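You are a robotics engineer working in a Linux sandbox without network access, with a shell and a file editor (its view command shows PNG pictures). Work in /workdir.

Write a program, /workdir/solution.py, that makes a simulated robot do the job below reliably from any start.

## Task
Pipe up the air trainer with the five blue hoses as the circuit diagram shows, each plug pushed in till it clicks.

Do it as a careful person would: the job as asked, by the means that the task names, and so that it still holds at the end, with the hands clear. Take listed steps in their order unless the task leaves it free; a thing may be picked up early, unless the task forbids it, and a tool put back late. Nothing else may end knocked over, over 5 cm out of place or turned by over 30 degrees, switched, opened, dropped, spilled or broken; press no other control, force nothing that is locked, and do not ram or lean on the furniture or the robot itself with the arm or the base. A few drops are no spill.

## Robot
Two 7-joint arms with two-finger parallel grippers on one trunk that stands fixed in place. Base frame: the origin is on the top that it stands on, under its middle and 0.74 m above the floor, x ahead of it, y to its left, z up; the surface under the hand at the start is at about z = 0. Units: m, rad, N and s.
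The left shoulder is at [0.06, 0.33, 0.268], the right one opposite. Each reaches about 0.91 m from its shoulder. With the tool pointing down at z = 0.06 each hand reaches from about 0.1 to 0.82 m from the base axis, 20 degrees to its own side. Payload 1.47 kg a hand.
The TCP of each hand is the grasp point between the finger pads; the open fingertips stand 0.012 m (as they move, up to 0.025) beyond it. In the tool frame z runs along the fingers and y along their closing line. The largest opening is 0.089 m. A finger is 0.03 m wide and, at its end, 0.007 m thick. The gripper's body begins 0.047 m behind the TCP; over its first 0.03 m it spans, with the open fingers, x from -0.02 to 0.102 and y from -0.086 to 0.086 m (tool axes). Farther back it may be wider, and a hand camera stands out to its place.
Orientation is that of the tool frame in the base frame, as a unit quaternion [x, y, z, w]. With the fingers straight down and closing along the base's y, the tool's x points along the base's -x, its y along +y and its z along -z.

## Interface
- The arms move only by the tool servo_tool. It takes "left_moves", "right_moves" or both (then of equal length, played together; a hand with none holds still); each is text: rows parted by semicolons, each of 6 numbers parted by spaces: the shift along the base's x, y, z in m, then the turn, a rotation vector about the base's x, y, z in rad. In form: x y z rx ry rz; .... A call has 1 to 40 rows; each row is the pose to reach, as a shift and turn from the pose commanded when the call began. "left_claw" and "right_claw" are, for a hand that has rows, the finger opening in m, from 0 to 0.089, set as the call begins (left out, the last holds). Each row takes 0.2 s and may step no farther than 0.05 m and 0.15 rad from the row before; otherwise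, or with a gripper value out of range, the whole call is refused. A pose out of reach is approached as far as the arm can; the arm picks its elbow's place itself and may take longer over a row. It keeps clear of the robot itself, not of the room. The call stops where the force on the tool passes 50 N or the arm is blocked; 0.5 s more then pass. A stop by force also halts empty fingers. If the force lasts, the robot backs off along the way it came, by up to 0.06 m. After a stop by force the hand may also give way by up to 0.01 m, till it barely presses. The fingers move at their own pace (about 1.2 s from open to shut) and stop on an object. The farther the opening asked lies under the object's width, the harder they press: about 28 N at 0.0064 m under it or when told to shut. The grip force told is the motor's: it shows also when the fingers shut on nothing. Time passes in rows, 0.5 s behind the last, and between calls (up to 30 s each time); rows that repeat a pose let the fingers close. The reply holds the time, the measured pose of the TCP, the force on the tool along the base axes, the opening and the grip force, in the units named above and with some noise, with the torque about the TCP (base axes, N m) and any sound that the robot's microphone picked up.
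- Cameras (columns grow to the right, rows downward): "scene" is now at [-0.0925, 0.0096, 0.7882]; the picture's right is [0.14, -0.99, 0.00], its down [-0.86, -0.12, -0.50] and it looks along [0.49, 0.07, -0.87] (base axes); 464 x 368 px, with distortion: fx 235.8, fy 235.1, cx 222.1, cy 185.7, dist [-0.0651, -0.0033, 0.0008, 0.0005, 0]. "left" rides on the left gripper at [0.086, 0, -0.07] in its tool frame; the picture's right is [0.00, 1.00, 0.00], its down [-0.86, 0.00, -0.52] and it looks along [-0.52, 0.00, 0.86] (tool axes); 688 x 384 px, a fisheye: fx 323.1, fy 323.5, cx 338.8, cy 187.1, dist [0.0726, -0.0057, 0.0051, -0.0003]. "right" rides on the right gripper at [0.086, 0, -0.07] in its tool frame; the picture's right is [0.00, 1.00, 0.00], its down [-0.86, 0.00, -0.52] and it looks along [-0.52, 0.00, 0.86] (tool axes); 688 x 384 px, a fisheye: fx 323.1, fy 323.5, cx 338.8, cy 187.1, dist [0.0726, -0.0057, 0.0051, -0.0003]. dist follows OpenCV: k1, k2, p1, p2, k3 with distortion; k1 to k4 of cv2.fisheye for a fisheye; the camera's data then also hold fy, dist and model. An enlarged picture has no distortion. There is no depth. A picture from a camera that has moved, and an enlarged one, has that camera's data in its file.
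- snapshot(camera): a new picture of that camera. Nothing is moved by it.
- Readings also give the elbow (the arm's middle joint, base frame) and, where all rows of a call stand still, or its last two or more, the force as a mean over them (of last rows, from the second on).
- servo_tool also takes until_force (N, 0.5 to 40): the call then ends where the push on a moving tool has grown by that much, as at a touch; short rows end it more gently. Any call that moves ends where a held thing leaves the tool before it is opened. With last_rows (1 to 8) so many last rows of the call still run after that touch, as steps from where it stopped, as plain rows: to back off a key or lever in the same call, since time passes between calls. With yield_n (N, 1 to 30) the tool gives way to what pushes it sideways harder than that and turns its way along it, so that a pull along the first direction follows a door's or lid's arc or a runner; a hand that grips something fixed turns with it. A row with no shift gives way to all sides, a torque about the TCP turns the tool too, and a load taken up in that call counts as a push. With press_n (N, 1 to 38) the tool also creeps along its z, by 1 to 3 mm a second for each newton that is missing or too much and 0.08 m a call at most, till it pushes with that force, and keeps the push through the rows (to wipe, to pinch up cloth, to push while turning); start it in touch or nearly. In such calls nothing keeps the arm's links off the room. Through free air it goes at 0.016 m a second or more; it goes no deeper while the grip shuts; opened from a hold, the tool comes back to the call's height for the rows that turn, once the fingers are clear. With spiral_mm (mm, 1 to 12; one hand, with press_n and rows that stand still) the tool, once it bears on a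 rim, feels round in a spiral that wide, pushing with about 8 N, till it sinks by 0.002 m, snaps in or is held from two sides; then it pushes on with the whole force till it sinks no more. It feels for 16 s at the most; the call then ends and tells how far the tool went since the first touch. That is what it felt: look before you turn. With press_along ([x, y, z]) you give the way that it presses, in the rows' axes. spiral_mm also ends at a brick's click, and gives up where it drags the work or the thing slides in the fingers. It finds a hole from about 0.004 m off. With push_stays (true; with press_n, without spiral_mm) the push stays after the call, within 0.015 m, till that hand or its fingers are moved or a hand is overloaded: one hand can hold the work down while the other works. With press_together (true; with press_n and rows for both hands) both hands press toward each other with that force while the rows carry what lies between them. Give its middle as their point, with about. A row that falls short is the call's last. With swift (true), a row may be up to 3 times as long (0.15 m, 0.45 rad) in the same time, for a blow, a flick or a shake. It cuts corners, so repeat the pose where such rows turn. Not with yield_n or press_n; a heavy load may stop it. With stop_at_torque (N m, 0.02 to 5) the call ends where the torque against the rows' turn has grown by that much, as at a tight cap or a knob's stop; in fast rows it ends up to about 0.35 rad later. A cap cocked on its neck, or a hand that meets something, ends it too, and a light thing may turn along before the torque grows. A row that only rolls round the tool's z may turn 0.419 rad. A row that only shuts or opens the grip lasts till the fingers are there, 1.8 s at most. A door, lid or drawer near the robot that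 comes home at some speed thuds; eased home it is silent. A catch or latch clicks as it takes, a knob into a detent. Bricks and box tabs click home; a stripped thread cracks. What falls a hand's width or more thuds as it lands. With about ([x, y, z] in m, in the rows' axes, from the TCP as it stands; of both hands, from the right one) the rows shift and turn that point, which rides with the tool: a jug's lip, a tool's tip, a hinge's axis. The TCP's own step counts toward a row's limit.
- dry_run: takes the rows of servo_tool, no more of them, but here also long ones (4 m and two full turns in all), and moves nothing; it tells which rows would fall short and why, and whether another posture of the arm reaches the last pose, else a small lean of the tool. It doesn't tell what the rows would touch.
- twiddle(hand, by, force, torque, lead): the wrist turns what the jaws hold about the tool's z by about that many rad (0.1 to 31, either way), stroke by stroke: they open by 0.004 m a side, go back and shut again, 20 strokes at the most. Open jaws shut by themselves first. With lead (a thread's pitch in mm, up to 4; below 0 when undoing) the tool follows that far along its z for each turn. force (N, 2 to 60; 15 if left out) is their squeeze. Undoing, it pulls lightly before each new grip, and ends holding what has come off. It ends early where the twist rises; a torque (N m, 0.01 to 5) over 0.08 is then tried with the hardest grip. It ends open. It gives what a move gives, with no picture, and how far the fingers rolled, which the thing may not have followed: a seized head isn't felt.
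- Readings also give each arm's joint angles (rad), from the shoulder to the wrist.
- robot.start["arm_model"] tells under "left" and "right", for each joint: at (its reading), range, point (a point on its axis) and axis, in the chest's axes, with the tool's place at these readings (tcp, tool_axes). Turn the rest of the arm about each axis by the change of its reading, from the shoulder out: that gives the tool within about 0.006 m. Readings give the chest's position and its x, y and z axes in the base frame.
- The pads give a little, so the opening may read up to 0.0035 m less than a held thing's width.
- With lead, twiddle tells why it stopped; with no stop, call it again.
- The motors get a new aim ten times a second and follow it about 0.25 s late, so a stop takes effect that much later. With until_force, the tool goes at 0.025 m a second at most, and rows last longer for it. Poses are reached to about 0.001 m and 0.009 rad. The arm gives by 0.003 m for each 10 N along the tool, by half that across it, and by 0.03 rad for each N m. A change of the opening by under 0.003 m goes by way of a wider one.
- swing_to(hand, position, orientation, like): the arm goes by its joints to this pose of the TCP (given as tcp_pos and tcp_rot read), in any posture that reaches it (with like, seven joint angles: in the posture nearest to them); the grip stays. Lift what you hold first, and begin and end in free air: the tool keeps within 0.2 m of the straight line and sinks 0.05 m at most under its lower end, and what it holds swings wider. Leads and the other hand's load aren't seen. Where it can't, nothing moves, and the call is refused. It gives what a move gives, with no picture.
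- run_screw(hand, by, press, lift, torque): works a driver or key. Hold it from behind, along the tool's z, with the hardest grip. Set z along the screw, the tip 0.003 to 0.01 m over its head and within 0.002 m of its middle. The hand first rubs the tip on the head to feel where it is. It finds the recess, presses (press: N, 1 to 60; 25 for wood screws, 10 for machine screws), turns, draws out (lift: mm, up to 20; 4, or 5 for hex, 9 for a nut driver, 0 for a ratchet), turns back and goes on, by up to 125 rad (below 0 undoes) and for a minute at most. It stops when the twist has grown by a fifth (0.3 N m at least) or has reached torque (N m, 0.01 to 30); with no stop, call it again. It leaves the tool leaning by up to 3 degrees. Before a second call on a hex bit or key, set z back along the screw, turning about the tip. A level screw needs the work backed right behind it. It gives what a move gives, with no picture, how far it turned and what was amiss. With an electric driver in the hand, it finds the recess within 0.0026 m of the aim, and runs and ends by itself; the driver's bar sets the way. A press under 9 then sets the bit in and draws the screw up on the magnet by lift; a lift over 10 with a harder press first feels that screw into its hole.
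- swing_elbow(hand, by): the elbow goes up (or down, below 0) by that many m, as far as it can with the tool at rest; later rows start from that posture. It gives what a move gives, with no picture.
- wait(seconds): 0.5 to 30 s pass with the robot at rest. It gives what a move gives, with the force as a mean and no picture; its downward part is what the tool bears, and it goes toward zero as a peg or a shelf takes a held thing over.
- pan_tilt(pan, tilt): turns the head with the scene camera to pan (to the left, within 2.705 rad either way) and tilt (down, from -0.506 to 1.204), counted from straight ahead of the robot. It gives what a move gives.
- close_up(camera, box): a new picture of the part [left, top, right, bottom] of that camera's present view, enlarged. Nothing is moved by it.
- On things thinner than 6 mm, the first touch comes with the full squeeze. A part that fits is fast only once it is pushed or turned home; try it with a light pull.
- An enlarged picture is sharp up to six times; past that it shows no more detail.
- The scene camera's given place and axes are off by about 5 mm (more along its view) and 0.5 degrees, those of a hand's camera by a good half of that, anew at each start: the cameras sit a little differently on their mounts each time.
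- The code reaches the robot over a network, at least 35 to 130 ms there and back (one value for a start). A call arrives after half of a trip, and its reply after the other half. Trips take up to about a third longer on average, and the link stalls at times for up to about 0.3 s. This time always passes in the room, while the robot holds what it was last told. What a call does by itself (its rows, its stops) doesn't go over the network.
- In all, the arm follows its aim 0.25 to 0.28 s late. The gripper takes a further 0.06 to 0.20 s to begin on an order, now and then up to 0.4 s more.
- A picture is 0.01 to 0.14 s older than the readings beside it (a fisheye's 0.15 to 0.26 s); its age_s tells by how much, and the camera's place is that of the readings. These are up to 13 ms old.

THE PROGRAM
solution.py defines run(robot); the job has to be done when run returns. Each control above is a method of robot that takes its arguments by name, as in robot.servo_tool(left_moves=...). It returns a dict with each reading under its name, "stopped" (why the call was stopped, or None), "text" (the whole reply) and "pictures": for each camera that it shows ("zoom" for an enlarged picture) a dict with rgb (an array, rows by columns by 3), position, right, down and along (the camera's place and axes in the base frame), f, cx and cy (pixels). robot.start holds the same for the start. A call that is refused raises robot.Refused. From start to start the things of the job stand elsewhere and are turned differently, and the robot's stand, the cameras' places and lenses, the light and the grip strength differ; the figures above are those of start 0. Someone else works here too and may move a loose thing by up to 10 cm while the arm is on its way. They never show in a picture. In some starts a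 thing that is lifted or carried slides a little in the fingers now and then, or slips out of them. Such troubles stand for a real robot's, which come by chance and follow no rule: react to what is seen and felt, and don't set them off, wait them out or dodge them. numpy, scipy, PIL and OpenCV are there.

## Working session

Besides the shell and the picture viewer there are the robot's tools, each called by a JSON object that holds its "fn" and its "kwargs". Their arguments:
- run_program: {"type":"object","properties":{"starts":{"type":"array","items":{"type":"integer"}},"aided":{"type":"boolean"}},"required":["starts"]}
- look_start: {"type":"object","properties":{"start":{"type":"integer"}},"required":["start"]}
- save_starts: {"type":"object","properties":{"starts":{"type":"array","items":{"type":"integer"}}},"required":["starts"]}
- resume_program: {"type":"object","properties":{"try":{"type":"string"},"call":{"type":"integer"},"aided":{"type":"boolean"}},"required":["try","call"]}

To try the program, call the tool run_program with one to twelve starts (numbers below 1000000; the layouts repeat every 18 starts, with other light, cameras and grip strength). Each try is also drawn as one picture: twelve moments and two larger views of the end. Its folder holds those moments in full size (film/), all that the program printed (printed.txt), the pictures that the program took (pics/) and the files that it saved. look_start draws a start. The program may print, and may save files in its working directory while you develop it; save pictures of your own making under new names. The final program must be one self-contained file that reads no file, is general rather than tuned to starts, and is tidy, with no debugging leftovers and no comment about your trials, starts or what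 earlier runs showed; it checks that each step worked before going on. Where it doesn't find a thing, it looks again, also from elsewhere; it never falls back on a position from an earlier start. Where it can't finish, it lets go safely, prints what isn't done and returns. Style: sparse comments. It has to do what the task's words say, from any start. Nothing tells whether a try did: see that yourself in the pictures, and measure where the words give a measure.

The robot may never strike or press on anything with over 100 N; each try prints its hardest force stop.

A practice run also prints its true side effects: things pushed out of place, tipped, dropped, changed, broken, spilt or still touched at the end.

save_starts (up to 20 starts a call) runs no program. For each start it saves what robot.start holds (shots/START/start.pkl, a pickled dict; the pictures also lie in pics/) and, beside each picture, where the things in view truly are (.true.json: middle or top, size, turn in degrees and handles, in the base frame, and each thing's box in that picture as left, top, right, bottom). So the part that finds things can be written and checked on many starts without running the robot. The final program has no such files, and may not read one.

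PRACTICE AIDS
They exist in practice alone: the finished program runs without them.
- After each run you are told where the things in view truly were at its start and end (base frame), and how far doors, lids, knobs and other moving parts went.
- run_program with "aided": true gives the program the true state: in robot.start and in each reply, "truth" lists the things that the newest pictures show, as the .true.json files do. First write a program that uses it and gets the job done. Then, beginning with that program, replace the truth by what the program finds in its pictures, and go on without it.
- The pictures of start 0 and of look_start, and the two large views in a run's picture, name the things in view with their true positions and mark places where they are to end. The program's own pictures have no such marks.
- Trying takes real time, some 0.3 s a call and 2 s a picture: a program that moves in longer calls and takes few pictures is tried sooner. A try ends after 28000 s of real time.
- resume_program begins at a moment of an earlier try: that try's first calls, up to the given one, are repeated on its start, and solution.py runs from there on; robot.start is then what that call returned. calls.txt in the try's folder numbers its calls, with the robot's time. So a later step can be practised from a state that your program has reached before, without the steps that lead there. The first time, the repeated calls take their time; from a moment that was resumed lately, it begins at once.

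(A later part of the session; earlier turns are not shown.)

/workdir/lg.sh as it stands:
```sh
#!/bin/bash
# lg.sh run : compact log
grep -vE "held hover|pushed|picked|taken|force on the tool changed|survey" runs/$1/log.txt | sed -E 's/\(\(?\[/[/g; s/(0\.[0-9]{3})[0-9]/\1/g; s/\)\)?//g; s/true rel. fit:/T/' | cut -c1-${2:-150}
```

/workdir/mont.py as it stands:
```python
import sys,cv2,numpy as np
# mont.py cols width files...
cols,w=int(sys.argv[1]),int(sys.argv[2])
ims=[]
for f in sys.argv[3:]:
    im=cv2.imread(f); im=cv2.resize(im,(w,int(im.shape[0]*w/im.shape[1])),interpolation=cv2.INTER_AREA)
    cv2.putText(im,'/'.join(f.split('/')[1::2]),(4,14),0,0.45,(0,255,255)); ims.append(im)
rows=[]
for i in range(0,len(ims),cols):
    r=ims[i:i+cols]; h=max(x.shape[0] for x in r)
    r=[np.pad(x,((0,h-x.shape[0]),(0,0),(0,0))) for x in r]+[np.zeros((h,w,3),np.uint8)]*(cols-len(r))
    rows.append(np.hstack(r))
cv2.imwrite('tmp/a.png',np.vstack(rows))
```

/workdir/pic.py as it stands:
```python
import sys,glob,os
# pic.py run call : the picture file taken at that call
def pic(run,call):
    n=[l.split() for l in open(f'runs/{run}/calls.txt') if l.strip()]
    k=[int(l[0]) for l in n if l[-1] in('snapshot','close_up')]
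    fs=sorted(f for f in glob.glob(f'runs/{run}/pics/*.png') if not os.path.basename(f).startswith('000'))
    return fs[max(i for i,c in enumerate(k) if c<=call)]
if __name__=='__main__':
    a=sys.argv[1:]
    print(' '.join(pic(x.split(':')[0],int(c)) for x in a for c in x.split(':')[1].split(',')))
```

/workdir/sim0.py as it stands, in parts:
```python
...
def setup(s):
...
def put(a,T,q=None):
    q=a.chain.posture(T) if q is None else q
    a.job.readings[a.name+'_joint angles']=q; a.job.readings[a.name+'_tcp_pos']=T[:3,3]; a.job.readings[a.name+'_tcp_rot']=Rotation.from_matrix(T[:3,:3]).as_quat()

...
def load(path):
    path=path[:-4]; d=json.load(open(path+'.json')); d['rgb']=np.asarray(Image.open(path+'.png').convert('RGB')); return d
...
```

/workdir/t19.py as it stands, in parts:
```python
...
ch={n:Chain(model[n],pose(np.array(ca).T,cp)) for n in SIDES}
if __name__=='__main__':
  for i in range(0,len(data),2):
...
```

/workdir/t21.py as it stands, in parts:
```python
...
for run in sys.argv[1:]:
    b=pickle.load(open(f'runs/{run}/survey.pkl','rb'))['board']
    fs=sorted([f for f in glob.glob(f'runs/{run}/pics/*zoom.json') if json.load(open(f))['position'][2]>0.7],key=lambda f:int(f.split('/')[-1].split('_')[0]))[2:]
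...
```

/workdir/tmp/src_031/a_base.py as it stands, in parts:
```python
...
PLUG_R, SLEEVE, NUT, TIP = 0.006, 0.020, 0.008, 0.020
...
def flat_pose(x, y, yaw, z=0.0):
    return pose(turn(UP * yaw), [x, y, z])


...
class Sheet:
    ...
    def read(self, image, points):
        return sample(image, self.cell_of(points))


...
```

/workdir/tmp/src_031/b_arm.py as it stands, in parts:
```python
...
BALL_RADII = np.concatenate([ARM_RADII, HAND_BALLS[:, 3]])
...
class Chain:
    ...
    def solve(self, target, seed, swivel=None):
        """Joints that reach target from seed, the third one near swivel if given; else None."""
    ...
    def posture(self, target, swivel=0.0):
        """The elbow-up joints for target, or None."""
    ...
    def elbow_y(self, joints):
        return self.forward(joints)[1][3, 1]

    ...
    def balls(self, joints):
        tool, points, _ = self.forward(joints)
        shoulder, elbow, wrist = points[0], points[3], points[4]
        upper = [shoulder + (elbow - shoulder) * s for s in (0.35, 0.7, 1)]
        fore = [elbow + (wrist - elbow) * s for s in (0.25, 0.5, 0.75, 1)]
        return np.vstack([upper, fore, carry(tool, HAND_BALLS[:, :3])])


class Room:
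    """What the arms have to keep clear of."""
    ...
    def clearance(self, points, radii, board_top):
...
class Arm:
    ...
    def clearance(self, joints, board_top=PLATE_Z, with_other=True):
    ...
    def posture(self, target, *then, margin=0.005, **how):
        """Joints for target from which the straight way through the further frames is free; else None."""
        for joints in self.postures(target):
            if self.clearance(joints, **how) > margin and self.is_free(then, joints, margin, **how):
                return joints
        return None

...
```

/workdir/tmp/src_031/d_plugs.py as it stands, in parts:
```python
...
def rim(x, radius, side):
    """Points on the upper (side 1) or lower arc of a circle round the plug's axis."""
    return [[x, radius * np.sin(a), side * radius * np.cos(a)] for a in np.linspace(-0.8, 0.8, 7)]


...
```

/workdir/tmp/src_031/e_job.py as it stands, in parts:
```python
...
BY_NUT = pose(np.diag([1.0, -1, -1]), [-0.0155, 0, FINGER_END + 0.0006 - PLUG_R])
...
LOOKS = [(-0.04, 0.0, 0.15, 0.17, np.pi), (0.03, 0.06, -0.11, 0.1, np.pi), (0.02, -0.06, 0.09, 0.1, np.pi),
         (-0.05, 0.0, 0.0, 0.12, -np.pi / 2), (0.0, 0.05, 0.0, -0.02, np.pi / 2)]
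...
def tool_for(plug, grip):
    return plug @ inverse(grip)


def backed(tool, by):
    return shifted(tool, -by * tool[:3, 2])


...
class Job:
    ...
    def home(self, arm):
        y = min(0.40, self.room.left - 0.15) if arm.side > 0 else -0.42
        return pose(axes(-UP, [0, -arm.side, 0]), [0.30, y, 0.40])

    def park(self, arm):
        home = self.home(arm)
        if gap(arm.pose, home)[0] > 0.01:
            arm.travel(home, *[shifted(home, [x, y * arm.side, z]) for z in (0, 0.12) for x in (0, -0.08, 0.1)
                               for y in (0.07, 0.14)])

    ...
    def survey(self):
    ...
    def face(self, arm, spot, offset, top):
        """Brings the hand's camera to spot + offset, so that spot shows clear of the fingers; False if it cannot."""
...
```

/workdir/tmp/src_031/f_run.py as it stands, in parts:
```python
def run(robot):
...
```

```bash
cd /workdir; cat /tmp/bash_jobs.1000/a5c33056d3eb/stdout; for s in 57 64 65 55; do echo == $s; bash lg.sh 031_start$s 150 | grep -vE "held before|track|inspect 10  set|refused swing|loose end \($" | sed -E 's/stopped in row//' | cut -c1-130 | grep -B3 -A9 -E "TROUBLE" | head -42; done; grep -c SNAG runs/031_*/log.txt | xargs
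```

```text
== 57
#88     servo_tool 169.7 None (heard: thud
#89     swing_to 170.6 stopped (left hand: the held thing left the tool; the commanded pose  (
#89 ELBOW left 0.032 [0.108 -0.315 -0.001 2.3739 0.386 1.452 0.736] [0.033 -0.208 0.054 2.519 0.016 0.831 0.99] 0.308
#89 TROUBLE the left arm was stopped (stopped (left hand: the held thing left the tool; the commanded pose is now the measured one
#98 loose end (0.048
#102 pick left [0.400 0.310] [0.400 0.312], 74.7402, False
#130 insert button valve P True [0.000 0.000 0.008] [0.3 -1.2 0.2]
#139 scan left 288 [0.173 0.569], 164, 70, 0, [0.183 0.604], 164, 70, 0, [0.285 0.547], 171, 69, 1, [0.278 0.512], 169, 69, 1
#143 scan right 236 [0.270 -0.417], 168, 69, 0, [0.162 -0.341], -154, 21, 0, [0.262 -0.453], 168, 69, 0, [0.178 -0.374], -155, 41,
#143 pinch Loose right [0.428 -0.488 0.024] [0. 0. -1.] 0.15 0.176
#151 lane [0.56 -0.366 0.] 150. 0.09
#162 scan right 248 [0.576 -0.353], -37, 70, 0, [0.178 -0.374], -154, 41, 0, [0.493 -0.423], -53, 70, 0, [0.162 -0.341], -155, 21,
#166 pick right [0.576 -0.353] [0.577 -0.352], -39.4361, False
== 64
#297 scan left 297 [0.277 0.497], -165, 69, 0, [0.267 0.532], -164, 82, 0, [0.372 0.562], -176, 69, 1, [0.368 0.597], -175, 69, 0
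#301 pick left [0.277 0.497] [0.276 0.496], -164.2453, False
#305     servo_tool 582.6  9 (left hand: the held thing left the tool; the comman (
#305 TROUBLE the left hand ended 0.199 m and 0.01 rad short ( 9 (left hand: the held thing left the tool; the commanded pose is no
#314 scan right 0 (
#318 scan left 303 [0.266 0.532], -162, 82, 0, [0.270 0.495], -165, 69, 0, [0.367 0.598], -175, 69, 0, [0.371 0.562], -177, 69, 1
#322 pick left [0.270 0.495] [0.271 0.495], -166.2546, False
#343 approach right main valve A -1. 0.28 0. 0.07
#353 insert main valve A True [0.000 -0.000 0.008] [-4.2 -5.4 6.3]
#359 loose end (0.015
#363 pick right [0.472 -0.217] [0.473 -0.218], -46.3599, False
#386 insert cylinder A True [0.000 -0.000 0.007] [1.8 0.7 0.3]
#395 scan right 0 (
#399 scan left 137 [0.365 0.603], 126, 69, 1, [0.297 0.56], 139, 70, 0
#403 pick left [0.297 0.56] [0.297 0.56], 137.4614, False
#404 TROUBLE the left fingers missed the hose
#406 SNAG 0 [0.284 0.569 0.090] [0.1 -1.1 -0.9] [0.04 -0.06 0.07]
#409 SNAG 3.1416 [0.284 0.569 0.197] [-0.1 0.6 0.6] [-0.02 0.01 0.01]
#419 scan right 0 (
#423 scan left 139 [0.364 0.603], 126, 69, 1, [0.297 0.559], 139, 69, 0
#423 pinch Loose left [0.443 0.451 0.024] [0. 0. -1.] 0.1 0.201
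#431 lane [0.53 0.410 0.] 150. 0.09
#442 scan left 149 [0.514 0.371], -33, 70, 0, [0.552 0.479], -16, 70, 0
#446 pick left [0.514 0.371] [0.515 0.369], -32.4849, False
#467 approach right cylinder B -1.2 0.28 0. 0.07
== 65
#309 loose end (0.010
#313 pick left [0.445 0.295] [0.446 0.296], 53.888, False
#317     servo_tool 683.7  7 (left hand: the held thing left the tool; the comman (
#317 TROUBLE the left hand ended 0.015 m and 0.01 rad short ( 7 (left hand: the held thing left the tool; the commanded pose is no
#326 loose end (0.023
#330 pick left [0.432 0.299] [0.433 0.301], 69.4254, False
#357     servo_tool 752. None (heard: snap
#358 insert main valve P True [0.001 -0.000 0.002] [-4.1 -4.5 20.1]
#367 scan right 0 (
#371 scan left 285 [0.143 0.548], 157, 70, 0, [0.129 0.515], 156, 70, 0, [0.237 0.476], 165, 69, 1, [0.227 0.442], 164, 69, 1
#371 pinch Loose left [0.397 0.431 0.024] [0. 0. -1.] 0.2 0.171
#379 lane [0.5 0.311 0.] 210. 0.09
#390 scan left 281 [0.507 0.230], 10, 70, 0, [0.143 0.548], 157, 70, 0, [0.129 0.515], 156, 70, 0, [0.504 0.314], 14, 70, 0
#394 pick left [0.504 0.314] [0.503 0.312], 13.9131, False
#395 TROUBLE the left fingers missed the hose
#404 scan right 0 (
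#408 scan left 274 [0.506 0.230], 11, 70, 0, [0.143 0.548], 157, 70, 0, [0.503 0.314], 13, 70, 0, [0.129 0.515], 157, 70, 0
#408 pinch Loose left [0.291 0.455 0.024] [0. 0. -1.] 0.1 0.181
#416 lane [0.41 0.431 0.] 0. 0.09
#427 scan left 288 [0.425 0.510], 165, 69, 0, [0.402 0.398], 179, 69, 0, [0.506 0.230], 10, 70, 0, [0.503 0.314], 14, 70, 0
#431 pick left [0.425 0.510] [0.425 0.509], 165.8772, False
#452 approach right main valve A -0.7 0.28 0. 0.07
#462 insert main valve A True [-0.001 0.001 0.007] [0.6 0.2 0.1]
#468 loose end (0.007
== 55
#59 scan right 339 [0.138 -0.532], 166, 69, 0, [0.148 -0.496], 161, 69, 0, [0.402 -0.385], -86, 35, 0, [0.502 -0.248], 96, 69, 0, 
#63 pick right [0.402 -0.385] [0.402 -0.384], -85.2299, False
#67     servo_tool 147.6  9 (right hand: the held thing left the tool; the comma (
#67 TROUBLE the right hand ended 0.208 m and 0.01 rad short ( 9 (right hand: the held thing left the tool; the commanded pose is n
#76 scan left 284 [0.245 0.521], 165, 82, 0, [0.321 0.461], -177, 69, 0, [0.323 0.425], -178, 69, 0, [0.254 0.556], 165, 52, 1
#80 scan right 339 [0.303 -0.387], -96, 11, 0, [0.148 -0.496], 161, 69, 0, [0.137 -0.532], 167, 69, 0, [0.466 -0.253], 95, 69, 0, 
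#84 pick right [0.303 -0.387] [0.302 -0.387], -96.7038, False
#104 approach left supply P2 0.7 0.28 0. 0.07
#114 insert supply P2 True [0.000 0.000 0.008] [-0.7 -0.5 0.3]
#120 loose end (0.007
#124 pick left [0.412 0.322] [0.413 0.322], 38.4135, False
#152 insert button valve P True [-0.000 0.000 0.007] [-0.1 -0.6 0.2]
#154 SNAG 0 [0.170 0.080 0.163] [0.1 0.3 -0.1] [-0.02 -0.02 -0.01]
runs/031_start54/log.txt:2 runs/031_start55/log.txt:1 runs/031_start56/log.txt:1 runs/031_start57/log.txt:2 runs/031_start58/log.txt:0 runs/031_start59/log.txt:1 runs/031_start60/log.txt:1 runs/031_start61/log.txt:6 runs/031_start62/log.txt:0 runs/031_start63/log.txt:2 runs/031_start64/log.txt:2 runs/031_start65/log.txt:0
```

```bash
cd /workdir; cat /tmp/bash_jobs.1000/a5c33056d3eb/stdout; ps aux | grep t26 | head -2; bash lg.sh 031_start57 150 | grep -vE "held before|track|inspect 10  set|refused swing|loose end \($" | sed -E 's/stopped in row//' | cut -c1-130 | tail -22;  grep -E "^#(40[0-9]) " runs/031_start64/log.txt | cut -c1-170;  grep -E "^#(39[0-9]) " runs/031_start65/log.txt | cut -c1-170; grep -E "^#(42[3-7]) " runs/031_start62/log.txt | cut -c1-170; grep -E "^#(40[89]|41[0-9]|42[0-7]|45[5-9]|46[01]) " runs/031_start58/log.txt | cut -c1-170; grep SNAG runs/031_*/log.txt | cut -c10-130
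```

```text
agent    10175  0.0  0.0   4320  2648 ?        S    06:37   0:00 grep t26
#491 scan left 115 [0.470 0.367], -24, 40, 0, [0.420 0.278], -34, 27, 0
#495 pick left [0.470 0.367] [0.472 0.367], -24.2067, False
#516 approach right cylinder B -0.9 0.28 0. 0.07
#526     servo_tool 1120.9  4 (right hand: it sank and bears again, or is held fro (heard: snap
#526 insert cylinder B True [0.001 -0.000 0.008] [0.4 -0.1 0.4]
#532 loose end (0.017
#536 pick right [0.543 -0.261] [0.544 -0.262], -47.3188, False
#562 insert main valve B True [-0.000 -0.000 0.009] [-0.1 4.6 9.6]
#564 SNAG 0 [0.308 -0.121 0.143] [1.2 1.1 -0.5] [0. -0.02 0.01]
#603 inspect 10 OUT {'main valve X'}
#635 traced 67 [0.300 0.029 0.100] None
#635 pinch Strand left [0.296 0.051 0.123] [0. 0. -1.] 0.561 0.062
#681 traced 67 [0.302 0.029 0.097] None
#681 pinch Strand left [0.294 0.05 0.123] [0. 0. -1.] 0.647 0.062
#727 traced 68 [0.301 0.029 0.101] None
#727 pinch Strand left [0.294 0.044 0.128] [0. 0. -1.] 0.396 0.052
#733     servo_tool 1621.2 None (heard: pop
#734 lay beside left 1.2 0.219 0. 1.
#743 loose end (0.044
#747 pick left [0.291 0.204] [0.291 0.203], 136.0191, False
#775     servo_tool 1718.7  4 (right hand: it sank and bears again, or is held fro (heard: snap
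#775 insert main valve X True [-0.000 0.000 0.009] [-0.4 -0.4 0.7]
#403 pick left [0.2971 0.56] (([0.297 0.56], 137.4614, False))
#404     servo_tool 783.7 stopped in row 1 (left hand): the force on the tool changed by as much ()
#404 picked 0. 0.0585 [0.5726 -1.6682 -58.5]
#404 TROUBLE the left fingers missed the hose
#406     servo_tool 785.9 stopped in row 2 (left hand): the force on the tool changed by as much ()
#406 SNAG 0 [0.2849 0.5699 0.0904] [0.1 -1.1 -0.9] [0.04 -0.06 0.07]
#407     servo_tool 786.9 stopped in row 1 (left hand): the force on the tool changed by as much ()
#408     servo_tool 787.8 stopped in row 1 (left hand): the force on the tool changed by as much ()
#409     servo_tool 793. stopped in row 5 (left hand): the force on the tool changed by as much ()
#409 SNAG 3.1416 [0.2846 0.5699 0.1973] [-0.1 0.6 0.6] [-0.02 0.01 0.01]
#390 scan left 281 (([0.5075 0.2305], 10, 70, 0), ([0.1439 0.5483], 157, 70, 0), ([0.1292 0.5152], 156, 70, 0), ([0.5041 0.3144], 14, 70, 0))
#394 pick left [0.5041 0.3144] (([0.5038 0.3129], 13.9131, False))
#395 picked 0. 0.0063 [-1.8278 -3.1236 -5.2]
#395 TROUBLE the left fingers missed the hose
#423 scan left 134 (([0.1492 0.5215], -153, 69, 0), ([0.166 0.4897], -153, 69, 0))
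#423 pinch Loose left [0.3095 0.4917 0.0248] [0. 0. -1.] 0.15 0.1767
#426 picked 0. 0.0065 [-0.6951 0.3059 -6.5]
#426 TROUBLE the left fingers missed the hose
#408 scan left 150 (([0.2754 0.3366], -152, 36, 0), ([0.2587 0.3699], -164, 36, 0))
#408 pinch Loose left [0.4057 0.4108 0.0248] [0. 0. -1.] 1.4 0.152
#412     servo_tool 829. stopped in row 6 (left hand): the force on the tool changed by as much ()
#413 picked 0.0033 0.0019 [-1.3741 1.0261 -0.5]
#416 lane [0.53 0.3021 0.] 210. 0.09
#427 scan left 282 ()
#460     swing_to 938.1 stopped (left hand): the arm was blocked; the commanded pose is now th ()
#460 ELBOW left 0.3317 [1.1805 0.4063 0.0011 1.2157 -0.1567 1.889 2.731] [0.243 -0.948 0.11 2.253 0.326 1.295 -0.414] 0.1175
#460 TROUBLE the left arm was stopped (stopped (left hand): the arm was blocked; the commanded pose is now the measured one)
#461     servo_tool 939.5 None (heard: thud, thud)
start54/log.txt:#217 SNAG 0 [0.2558 0.1164 0.1501] [1. 0.3 0.4] [0. -0.05 -0.05]
start54/log.txt:#325 SNAG 0 [0.3358 0.1144 0.1622] [1.1 0. -1.6] [-0.03 -0.05 0.01]
start55/log.txt:#154 SNAG 0 [0.1707 0.0808 0.1637] [0.1 0.3 -0.1] [-0.02 -0.02 -0.01]
start56/log.txt:#483 SNAG 0 [0.3436 -0.1073 0.1368] [0. 0.3 0.9] [-0.02 0.02 -0.01]
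start57/log.txt:#340 SNAG 0 [0.3055 -0.0199 0.157] [-0.1 -0.1 0.3] [-0.02 0.01 0.01]
start57/log.txt:#564 SNAG 0 [0.3088 -0.1213 0.1432] [1.2 1.1 -0.5] [0. -0.02 0.01]
start59/log.txt:#155 SNAG 0 [0.1929 0.0181 0.1628] [-0.5 -0.1 -0.9] [-0.04 -0.01 -0.04]
start60/log.txt:#114 SNAG 0 [0.2113 -0.0067 0.1203] [0.8 0.6 -0.8] [0. -0.01 0.]
start61/log.txt:#224 SNAG 0 [0.1346 0.025 0.1427] [-0.3 0.6 -1.6] [0.01 -0.04 -0.02]
start61/log.txt:#1137 SNAG 0 [0.2533 0.1477 0.1348] [0. 0.6 0.1] [-0.01 -0.02 -0.03]
start61/log.txt:#1548 SNAG 0 [0.176 0.0695 0.1882] [0.2 -0.6 -2.6] [0.08 -0.01 -0.03]
start61/log.txt:#1602 SNAG 0 [0.2513 0.1461 0.1316] [0.4 -0.3 -0.1] [0.01 0. -0.02]
start61/log.txt:#1763 SNAG 0 [0.2466 0.1399 0.1166] [0.5 -0.9 5.2] [0.02 0.08 -0.01]
start61/log.txt:#1815 SNAG 0 [0.1891 0.0819 0.1799] [-1. -1.3 -2.3] [0.06 -0.03 0.02]
start63/log.txt:#238 SNAG 0 [0.1665 0.0637 0.1791] [0.3 0.2 -0.3] [-0.02 -0.01 0.02]
start63/log.txt:#443 SNAG 0 [0.3287 0.1127 0.1128] [0. 1. -1.1] [0.01 -0.02 0.02]
start64/log.txt:#406 SNAG 0 [0.2849 0.5699 0.0904] [0.1 -1.1 -0.9] [0.04 -0.06 0.07]
start64/log.txt:#409 SNAG 3.1416 [0.2846 0.5699 0.1973] [-0.1 0.6 0.6] [-0.02 0.01 0.01]
```

```bash
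cd /workdir; sed -n 440,461p runs/031_start58/calls.txt | awk '{print $1,$4}' | xargs; cat > t27.py <<'EOF'
# replays the planned inspection swings of a run's layout
import sys
exec(open('sim0.py').read())
dbg=lambda *a:0
def job_of(run):
    s=int(run.split('start')[1])%18
    job,th=setup(s); d=pickle.load(open(f'runs/{run}/survey.pkl','rb'))
    job.room=Room(d['table']); job.room.board=d['board']; job.room.card=d['card']; job.wiring=d['wiring']
    for a in job.arms.values(): a.mount=d['mounts'][a.name]; put(a,job.home(a),a.posture(job.home(a),with_other=False))
    return job
if __name__=='__main__':
    np.set_printoptions(precision=2,suppress=True,linewidth=200)
    job=job_of(sys.argv[1]); print(job.room.left)
    def sw(self,t,q):
        print(self.name,t[:3,3],q,np.array([job.room.left-self.chain.elbow_y(x) for x in np.linspace(self.joints,q,7)]))
        put(self,t,q); return True
    Arm.swing=sw
    arm=job.arms['left']
    for x, out, ahead, aside, top in LOOKS:
        spot = job.room.board[:3, 3] + [x, out * arm.side, 0.07]
        job.face(arm, spot, np.array([ahead, aside * arm.side, 0.35]), top * arm.side)
    job.park(arm)
EOF
python3 t27.py 031_start58; cat /tmp/bash_jobs.1000/a5c33056d3eb/stdout
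```

```text
440 snapshot 441 servo_tool 442 servo_tool 443 servo_tool 444 swing_to 445 snapshot 446 close_up 447 swing_to 448 wait 449 snapshot 450 swing_to 451 wait 452 snapshot 453 swing_to 454 wait 455 snapshot 456 swing_to 457 wait 458 snapshot 459 swing_to 460 swing_to 461 servo_tool
0.492
left [0.41 0.03 0.32] [ 0.37  0.32 -0.    1.49  0.61  1.9  -2.91] [0.17 0.16 0.16 0.16 0.17 0.19 0.21]
left [0.29 0.05 0.35] [ 0.16 -0.59  0.41  2.23  0.51  1.41 -2.7 ] [0.21 0.2  0.19 0.18 0.17 0.16 0.16]
left [ 0.43 -0.08  0.32] [ 0.59  0.53 -0.    1.13  0.54  1.83 -2.59] [0.16 0.16 0.17 0.19 0.21 0.24 0.27]
left [0.23 0.06 0.31] [ 0.09 -1.05  0.38  2.68  1.    1.34 -1.43] [0.27 0.23 0.19 0.16 0.15 0.15 0.16]
left [0.27 0.2  0.51] [-0.18 -0.76 -0.01  2.    0.71  1.95 -1.5 ] [0.16 0.17 0.18 0.18 0.19 0.19 0.19]
left [ 0.28 -0.11  0.32] [ 1.18  0.41  0.    1.21 -0.16  1.89  2.73] [0.19 0.16 0.15 0.16 0.2  0.25 0.31]
left [0.3  0.34 0.52] [-0.05 -0.55 -0.    1.66 -0.    2.03 -1.62] [0.31 0.26 0.22 0.18 0.16 0.15 0.17]
left [0.3  0.34 0.4 ] [-0.05 -0.75 -0.    2.17  0.    1.73 -1.62] [0.17 0.17 0.17 0.17 0.17 0.17 0.17]
25 True 1752 [0.04 0.05 0.09 0.13 0.16 0.18 0.21 0.34 0.48]
25 False 1848 [0.04 0.08 0.1  0.35 0.4  0.43 0.48 0.49 0.52]
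50 True 1752 [0.05 0.07 0.12 0.16 0.19 0.22 0.38 0.48 0.54]
50 False 1848 [0.1  0.1  0.12 0.4  0.43 0.47 0.51 0.52 0.55]
tube True [0.   0.26 0.34 0.43 0.52 0.6  0.69 0.79 0.84]
tube False [0.   0.   0.   0.01 0.03 0.05 0.12 0.34 0.62]
```

```bash
cd /workdir; python3 - <<'EOF'
import pickle,numpy as np,collections
res=[r for r in pickle.load(open('/workdir/tmp/rim.pkl','rb')) if len(r[3])>3]
for pl in (True,False):
    H=np.histogram2d([r[4] for r in res if r[2]==pl],[np.percentile(r[3],25) for r in res if r[2]==pl],[[0,0.1,0.2,0.28,0.35,1],[0,0.15,0.2,0.25,0.3,0.35,1]])[0]; print(pl); print(H.astype(int))
for title,f in (('believed open, rim low',lambda r: not r[2] and np.percentile(r[3],25)<0.28),('believed plugged, rim high',lambda r: r[2] and np.percentile(r[3],25)>0.28)):
    c=collections.defaultdict(list)
    for r in res:
        if f(r): c[r[0].split('/')[1],r[1]].append((r[0][-8:-4],round(np.percentile(r[3],25),2),round(r[4],2)))
    print(title)
    for k,v in c.items(): print('  ',k,len(v),[tuple(map(str,x)) for x in v[:1]])
EOF
```

```text
True
[[  9   0   0   0   0   3]
 [  0   0   0   0   0   1]
 [  0   2   4   1   0   0]
 [ 20  47   5   9   1  11]
 [675 831 104  16  10   3]]
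False
[[ 129    0    3   24  259 1310]
 [   0    1    0    0    0   73]
 [   0    6    5    0    0    4]
 [   0    7    0    3    0    6]
 [   0    3    1    1    0   13]]
believed open, rim low
   ('029_start38', 'cylinder A') 14 [('0347', '0.08', '0.0')]
   ('029_start38', 'cylinder B') 14 [('0347', '0.09', '0.0')]
   ('029_start38', 'supply P1') 14 [('0347', '0.1', '0.0')]
   ('029_start38', 'main valve P') 14 [('0347', '0.11', '0.03')]
   ('029_start38', 'main valve A') 14 [('0347', '0.11', '0.02')]
   ('029_start38', 'main valve B') 14 [('0347', '0.11', '0.01')]
   ('029_start38', 'button valve A') 14 [('0347', '0.09', '0.0')]
   ('029_start38', 'supply P2') 8 [('0575', '0.13', '0.01')]
   ('029_start38', 'main valve X') 12 [('0575', '0.06', '0.0')]
   ('029_start38', 'button valve P') 11 [('0575', '0.1', '0.0')]
   ('029_start41', 'main valve X') 2 [('1552', '0.27', '0.33')]
   ('029_start42', 'cylinder A') 3 [('0239', '0.22', '0.0')]
   ('029_start42', 'cylinder B') 6 [('0239', '0.28', '0.0')]
   ('029_start43', 'supply P1') 1 [('1184', '0.18', '0.25')]
   ('031_start57', 'main valve X') 2 [('0635', '0.24', '0.26')]
   ('031_start58', 'main valve X') 2 [('0674', '0.19', '0.29')]
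   ('031_start58', 'main valve B') 11 [('0674', '0.17', '0.23')]
   ('031_start61', 'main valve X') 4 [('0603', '0.17', '0.28')]
   ('031_start62', 'main valve P') 3 [('0729', '0.22', '0.23')]
believed plugged, rim high
   ('027_start11', 'main valve X') 1 [('drop', '0.28', '0.63')]
   ('027_start6', 'button valve P') 2 [('ws_3', '0.33', '0.74')]
   ('029_start37', 'supply P2') 2 [('0468', '0.3', '0.62')]
   ('029_start37', 'supply P1') 1 [('0696', '0.29', '0.54')]
   ('029_start38', 'main valve X') 1 [('0347', '0.37', '0.1')]
   ('029_start41', 'main valve X') 4 [('0991', '0.28', '0.31')]
   ('029_start42', 'main valve P') 1 [('0650', '0.36', '0.04')]
   ('029_start42', 'cylinder A') 1 [('0807', '0.34', '0.49')]
   ('031_start54', 'main valve B') 1 [('0536', '0.3', '0.5')]
   ('031_start62', 'cylinder B') 1 [('0575', '0.43', '0.11')]
   ('031_start62', 'main valve B') 1 [('0575', '0.48', '0.03')]
   ('031_start62', 'main valve X') 12 [('0875', '0.28', '0.41')]
   ('031_start62', 'cylinder A') 10 [('0972', '0.31', '0.55')]
   ('031_start64', 'main valve X') 1 [('0555', '0.36', '0.35')]
   ('031_start65', 'main valve X') 1 [('0640', '0.35', '0.47')]
```

```bash
cd /workdir; P=runs/031_start58/pics; ls $P/*.png | xargs -n1 basename | sort -V | awk -F_ '$1>460 && $1<530' | xargs; sed -n 409,428p runs/031_start58/calls.txt | xargs
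```

```text
479_left.png 482_left.png 486_left.png 490_right.png 493_right.png 498_scene.png 499_zoom.png 502_left.png 505_left.png 508_left.png 511_left.png 518_scene.png 519_zoom.png 522_left.png 525_left.png 528_left.png
409 822.0 s swing_to 410 823.0 s servo_tool 411 827.1 s servo_tool 412 829.0 s servo_tool 413 830.4 s servo_tool 414 834.0 s servo_tool 415 842.8 s servo_tool 416 847.4 s servo_tool 417 852.0 s swing_to 418 853.6 s servo_tool 419 858.9 s servo_tool 420 862.5 s servo_tool 421 865.0 s servo_tool 422 866.2 s servo_tool 423 871.6 s servo_tool 424 873.2 s servo_tool 425 877.4 s swing_to 426 878.5 s wait 427 878.6 s snapshot 428 881.1 s swing_to
```

```bash
cd /workdir; P=runs/031_start58/pics; ls $P/*.png | xargs -n1 basename | sort -V | awk -F_ '$1>440 && $1<480' | xargs;  python3 mont.py 2 688 $P/459_left.png $P/479_left.png $P/486_left.png $P/498_scene.png
```

```text
451_scene.png 452_zoom.png 455_right.png 459_left.png 479_left.png
```

View /workdir/tmp/a.png

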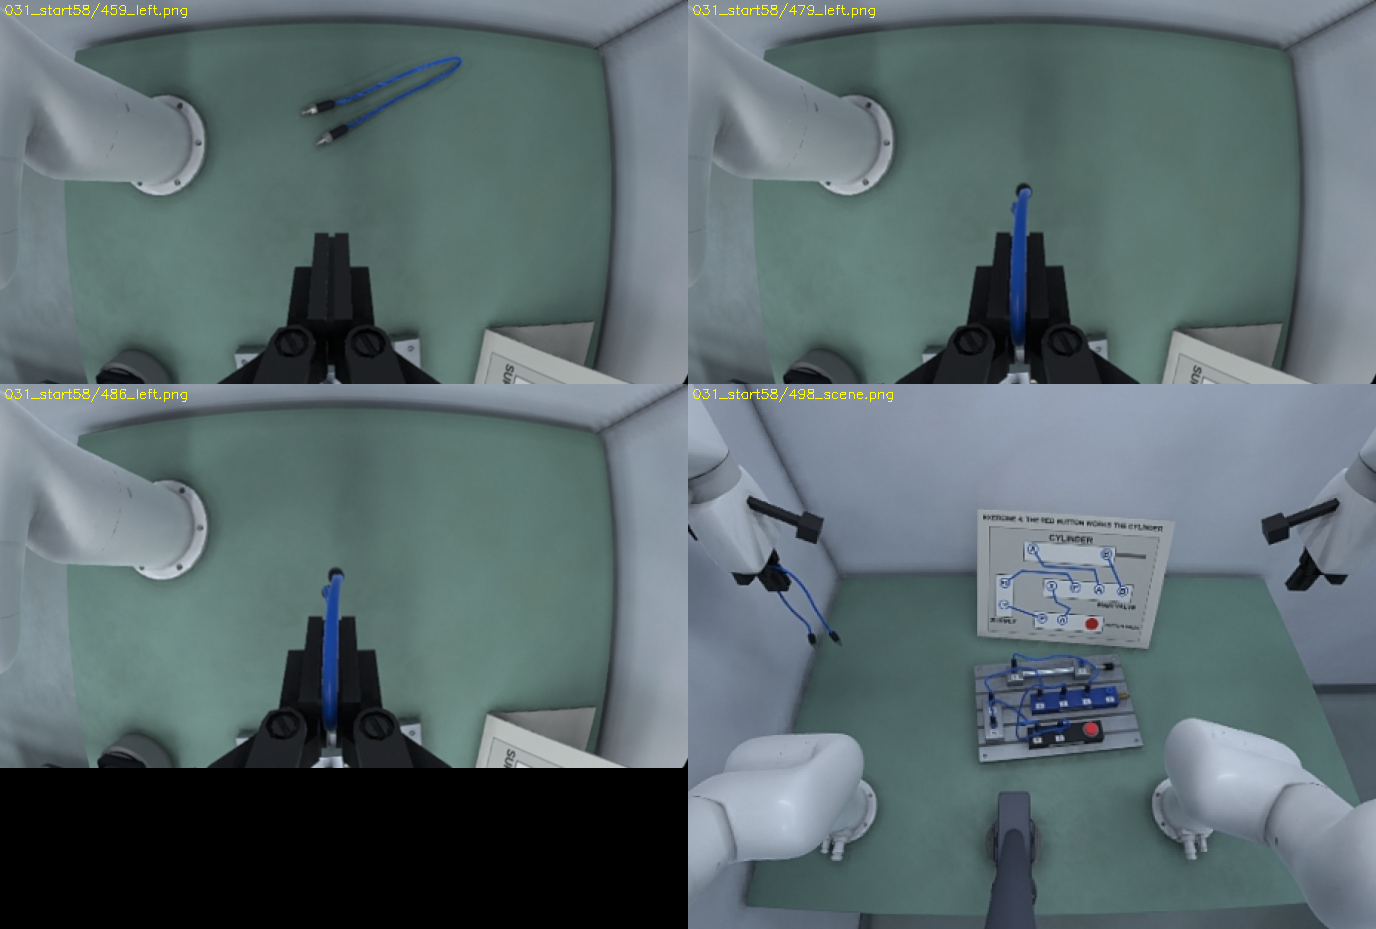

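```bash
cd /workdir; cat > t28.py <<'EOF'
__name__='x'
exec(open('t27.py').read())
np.set_printoptions(precision=3,suppress=True,linewidth=200)
for run,p,z in (('031_start64',flat_pose(0.297,0.56,np.radians(137.46),PLUG_R),0.0585),('031_start65',flat_pose(0.5038,0.3129,np.radians(13.9),PLUG_R),0.005),('031_start62',flat_pose(0.3095,0.4917,np.radians(170),PLUG_R),0.005)):
    job=job_of(run); arm=job.arms['left']; tool=tool_for(p,BY_NUT); print(run,job.room.left,job.room.far)
    q=arm.posture(backed(tool,0.08),tool,margin=0); q=arm.chain.solve(backed(tool,z),q); b=arm.chain.balls(q)
    print(q, arm.clearance(q)); print(job.room.left-b[:,1]-BALL_RADII); 
print(arm.chain.limits.T)
EOF
python3 t28.py; P=runs/031_start64/pics; ls $P/*.png | xargs -n1 basename | sort -V | awk -F_ '$1>440 && $1<500' | xargs; grep -h "picked" runs/03*/log.txt runs/02[4-9]*/log.txt | awk '$4>0.003' | wc -l;  grep -h "picked" runs/03*/log.txt runs/02[4-9]*/log.txt | wc -l
```

```text
031_start64 0.652 0.738
[-0.818 -0.2   -0.     2.728  0.     0.614  1.581] 0.00967099228759229
[ 0.254  0.246  0.212  0.195  0.162  0.124  0.067  0.027  0.034  0.036  0.028  0.055  0.08   0.031  0.076  0.026  0.097  0.058 -0.     0.029]
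031_start65 0.584 0.694
[ 0.029  0.313 -0.     2.288  0.     0.54   0.272] 0.03109999059614605
[0.186 0.177 0.143 0.175 0.192 0.203 0.195 0.212 0.219 0.221 0.245 0.21  0.25  0.268 0.21  0.294 0.201 0.243 0.225 0.241]
031_start62 0.58 0.626
[-0.612 -0.145 -0.     2.901 -0.     0.385  2.355] 0.028337835218247526
[0.178 0.166 0.129 0.131 0.117 0.098 0.059 0.031 0.038 0.04  0.028 0.063 0.065 0.028 0.087 0.018 0.113 0.062 0.049 0.063]
[[-2.984 -1.955 -2.984  0.018 -2.984 -1.588 -2.984]
 [ 2.984  1.989  2.984  3.089  2.984  3.037  2.984]]
443_right.png 447_left.png 451_zoom.png 464_scene.png 465_zoom.png 468_right.png 472_left.png 492_left.png 496_zoom.png
50
741
```

```bash
cd /workdir; grep -B4 -A2 -E "insert .* False" runs/02[4-9]*/log.txt runs/03*/log.txt | grep -vE "held|taken|track|scan|loose end" | sed -E 's/runs\///; s/\/log.txt//; s/stopped in row//; s/\((left|right) hand\)//' | cut -c1-150 | head -70; grep -hE "insert .* True" runs/02[4-9]*/log.txt runs/03*/log.txt | wc -l; grep -h "pushed" runs/031*/log.txt | awk '{v=$NF; gsub(/\]/,"",v); print (v>0.015)?"rim":"in"}' | sort | uniq -c
```

```text
027_start4-#415     servo_tool 840.5  9 : the force on the tool changed by as muc ()
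027_start4-#415 pushed main valve A [0.0015 0.0006 0.0098]
027_start4:#416 insert main valve A False [0.0057 0.0092 -0.001] [0.5 1.4 1.2]
027_start4-#417 TROUBLE the plug did not click into main valve A
027_start4-#419 lane [0.41 -0.4478 0.] 210. 0.09
--
029_start38-#381 approach left supply P2 1. 0.25 0. 0.067
029_start38-#405 pushed supply P2 [0.0005 0.0013 0.0015]
029_start38:#406 insert supply P2 False [0.0007 0.001 -0.0382] [3.5 2.5 7.8]
029_start38-#417 pick left [0.3678 0.3338] (([0.3676 0.336], 84.1988, False))
029_start38-#420 picked 0.0118 0.0005 [-0.2582 0.3484 -0.3]
029_start38-#444 pushed button valve P [0. 0. 0.0024]
029_start38:#445 insert button valve P False [-0.0004 0.001 -0.0209] [-0.7 -2. 7.1]
029_start38-#484 inspect 10 OUT {'button valve P', 'supply P2'}
029_start38-#484 stray (39, [0.3519 -0.0242 0.0897], [0.2854 -0.0094 0.0525])
--
029_start38-#634 approach left supply P2 0.9 0.28 0. 0.07
029_start38-#658 pushed supply P2 [0.0004 -0.0001 0.0021]
029_start38:#659 insert supply P2 False [0.0012 0. -0.0385] [-2.5 -1. 8.5]
029_start38-#670 pick left [0.3844 0.305] (([0.3839 0.3044], -50.3857, False))
029_start38-#673 picked 0.012 0.0011 [-0.4386 0.816 -0.5]
029_start38-#695 pushed button valve P [-0.0003 0.0006 0.002]
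029_start38:#696 insert button valve P False [0.001 0.0006 -0.039] [-2. 1.8 5.]
--
029_start38-#797     servo_tool 1798.3  9 : the force on the tool changed by as much ()
029_start38-#797 pushed main valve X [0.0006 0.0003 0.0075]
029_start38:#798 insert main valve X False [0.0003 -0.0014 0.0057] [1.4 -0.1 7.7]
029_start38-#799 TROUBLE the plug did not click into main valve X
029_start38-#802 lane [0.35 0.2752 0.] 30. 0.09
--
029_start38-#1013 approach left supply P2 0.9 0.28 0. 0.07
029_start38-#1038 pushed supply P2 [0.0009 0. 0.0021]
029_start38:#1039 insert supply P2 False [0.0018 -0.0007 -0.0378] [1. 0.5 9.3]
--
029_start38-#1147 approach left supply P2 1.1 0.28 0. 0.07
029_start38-#1172 pushed supply P2 [0.0002 0. 0.0019]
029_start38:#1173 insert supply P2 False [0.0003 -0.001 -0.0398] [-0.8 0.6 7.8]
--
029_start38-#1372 approach left supply P2 1.1 0.28 0. 0.07
029_start38-#1397 pushed supply P2 [-0.0002 -0.0002 0.0015]
029_start38:#1398 insert supply P2 False [0.0004 -0.0008 -0.037] [2.6 0.4 8.1]
029_start38-#1409 pick left [0.3753 0.2989] (([0.3737 0.2993], -18.853, True))
--
029_start40-#858     servo_tool 1924.5  6 : the force on the tool changed by as muc ()
029_start40-#858 pushed main valve A [0.0017 0.0004 0.0216]
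029_start40:#859 insert main valve A False [0.002 0.0003 0.0122] [-1. -0.5 1.5]
029_start40-#860 TROUBLE the plug did not click into main valve A
029_start40-#863 lay beside right 0.7 0.2605
--
031_start58-#550 approach right cylinder B -1.3 0.28 0. 0.07
031_start58-#559     servo_tool 1195.6  9 : the force on the tool changed by as muc ()
031_start58-#559 pushed cylinder B [-0. 0.0004 0.0111]
031_start58:#560 insert cylinder B False [0.0004 -0.0004 0.008] [-1. -0.7 8.9]
031_start58-#561     servo_tool 1214.3  4 : the force on the tool changed by as muc ()
--
031_start61-#429     servo_tool 885.6  6 : the force on the tool changed by as much ()
031_start61-#429 pushed cylinder A [0.0011 -0. 0.0208]
031_start61:#430 insert cylinder A False [-0.0007 -0.0004 0.0091] [5.7 3.3 9.]
031_start61-#431     servo_tool 904.8  4 : the force on the tool changed by as much ()
355
    101 in
     21 rim
```

```bash
cd /workdir; grep -E "^#(38[0-9]|39[0-9]|40[0-1]) " runs/031_start58/log.txt | cut -c1-200; grep -E "pop" runs/031_start58/log.txt | cut -c1-150; echo; tail -12 runs/031_start60/log.txt | cut -c1-170; grep -A3 -B1 "pushed" runs/031*/log.txt | grep -E "pushed|insert|heard" | sed -E 's/.*log.txt.//' | awk '/pushed/{v=$NF; gsub(/\]/,"",v); z=v+0; if (z>0.0088 && z<0.015) {p=3}} p>0{print; p--}' | cut -c1-150 | head -40
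```

```text
#384 taken 0.0121 [0.0469 -0.2689 -0.4072]
#394     servo_tool 779.9 stopped in row 6 (left hand): the force on the tool changed by as much ()
#394 pushed cylinder A [0.0011 -0.0003 0.0197]
#395     servo_tool 784. stopped in row 4 (left hand): it sank and bears again, or is held from (heard: snap)
#395 insert cylinder A True [0.0023 0.0006 0.0089] [-0.2 0. 0.8]
#401 track 0.9129 [0. 0.] 0.
#730     servo_tool 1575.8 None (heard: pop)
#1217     servo_tool 2835.1 stopped in row 4 (right hand): the force on the tool changed by as muc (heard: pop)

#472     servo_tool 1024.3 stopped in row 4 (right hand): the force on the tool changed by as muc ()
#472 insert cylinder B True [-0. -0.0002 0.0073] [0.2 -0.8 0.6]
#478 loose end (0.0137)
#482 pick right [0.4511 -0.3508] (([0.4515 -0.3524], -64.1651, False))
#485 picked 0.012 0.0035 [-2.4545 -0.4914 -2.2]
#493 held before [1.7128 0. -2.6191] 0.2098 1.7474 true rel. fit: None
#499 taken 0.0119 [-0.1389 0.7617 0.1264]
#507     servo_tool 1086.6 stopped in row 9 (left hand): the force on the tool changed by as much (heard: snap)
#507 pushed main valve B [0.001 -0.0002 0.009]
#508 insert main valve B True [0.0011 -0.0005 0.009] [-1.4 7.4 8.2]
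#514 track 0.8679 [0. 0.] 0.
#547 inspect 10  set()
#459 pushed cylinder B [0.0006 -0.0018 0.01]
#460 insert cylinder B True [0.0007 -0.0016 0.01] [-3.8 -5.8 8.2]
#497     servo_tool 1008.7 stopped in row 9 (left hand): the force on the tool changed by as much (heard: snap)
#322 pushed supply P1 [-0.0008 -0.0004 0.0099]
#323 insert supply P1 True [-0.0005 -0.0007 0.0086] [-1.7 0.9 0.]
#360     servo_tool 793.7 None (heard: snap)
#363 pushed main valve A [0.0003 0.0004 0.0089]
#364 insert main valve A True [0.0003 0.0003 0.0089] [0.2 0.8 0.4]
#398     servo_tool 829.7 stopped in row 9 (left hand): the force on the tool changed by as much (heard: snap)
#446 pushed cylinder B [0.0001 0.0001 0.0114]
#447     servo_tool 938.3 stopped in row 4 (right hand): it sank and bears again, or is held fro (heard: snap)
#447 insert cylinder B True [-0.0004 0.0011 0.0082] [-0.6 0.2 1.7]
#73 pushed supply P2 [-0. 0. 0.0097]
#74 insert supply P2 True [0.0001 0.0001 0.0084] [-0.8 1.8 0.1]
#129     servo_tool 241.1 stopped in row 9 (right hand): the force on the tool changed by as muc (heard: snap)
#196 pushed main valve X [-0. -0.0002 0.0092]
#197 insert main valve X True [0.0004 -0.0003 0.0084] [-0.9 -0.7 -3.7]
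#234     servo_tool 464.5 stopped in row 9 (right hand): the force on the tool changed by as muc (heard: snap)
#301 pushed supply P1 [-0. 0.0006 0.01]
#302 insert supply P1 True [0.0002 0. 0.009] [-1. 0.5 0.4]
#337 pushed main valve P [-0.0002 0.0003 0.0109]
#338     servo_tool 695.9 stopped in row 4 (right hand): it sank and bears again, or is held fro (heard: snap)
#338 insert main valve P True [0.0003 0.0003 0.0087] [0.2 -0.2 0.2]
#525 pushed cylinder B [0.0015 -0.0001 0.0124]
#526     servo_tool 1120.9 stopped in row 4 (right hand): it sank and bears again, or is held fro (heard: snap)
#526 insert cylinder B True [0.0011 -0.0002 0.0083] [0.4 -0.1 0.4]
#561 pushed main valve B [-0.0007 -0.0001 0.0098]
#562 insert main valve B True [-0.0009 -0.0003 0.0092] [-0.1 4.6 9.6]
#774 pushed main valve X [-0.001 0.0011 0.0206]
#161 pushed main valve X [0.0004 -0.0009 0.0093]
#162 insert main valve X True [0.0003 -0.001 0.0093] [0.6 0. 1.3]
#199     servo_tool 383.9 stopped in row 9 (right hand): the force on the tool changed by as muc (heard: snap)
#559 pushed cylinder B [-0. 0.0004 0.0111]
#560 insert cylinder B False [0.0004 -0.0004 0.008] [-1. -0.7 8.9]
#599     servo_tool 1279.9 stopped in row 9 (left hand): the force on the tool changed by as much (heard: snap)
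#1024 pushed main valve X [0.0002 -0. 0.0106]
#1025 insert main valve X True [0.0005 -0.0008 0.0104] [-3.2 7.1 8.8]
#1574     servo_tool 3777.8 stopped in row 9 (left hand): the force on the tool changed by as much (heard: snap)
#1574 pushed main valve B [-0.0003 0.0005 0.0089]
#1575 insert main valve B True [-0.0003 0.0002 0.0089] [-1.7 5.8 6.9]
```

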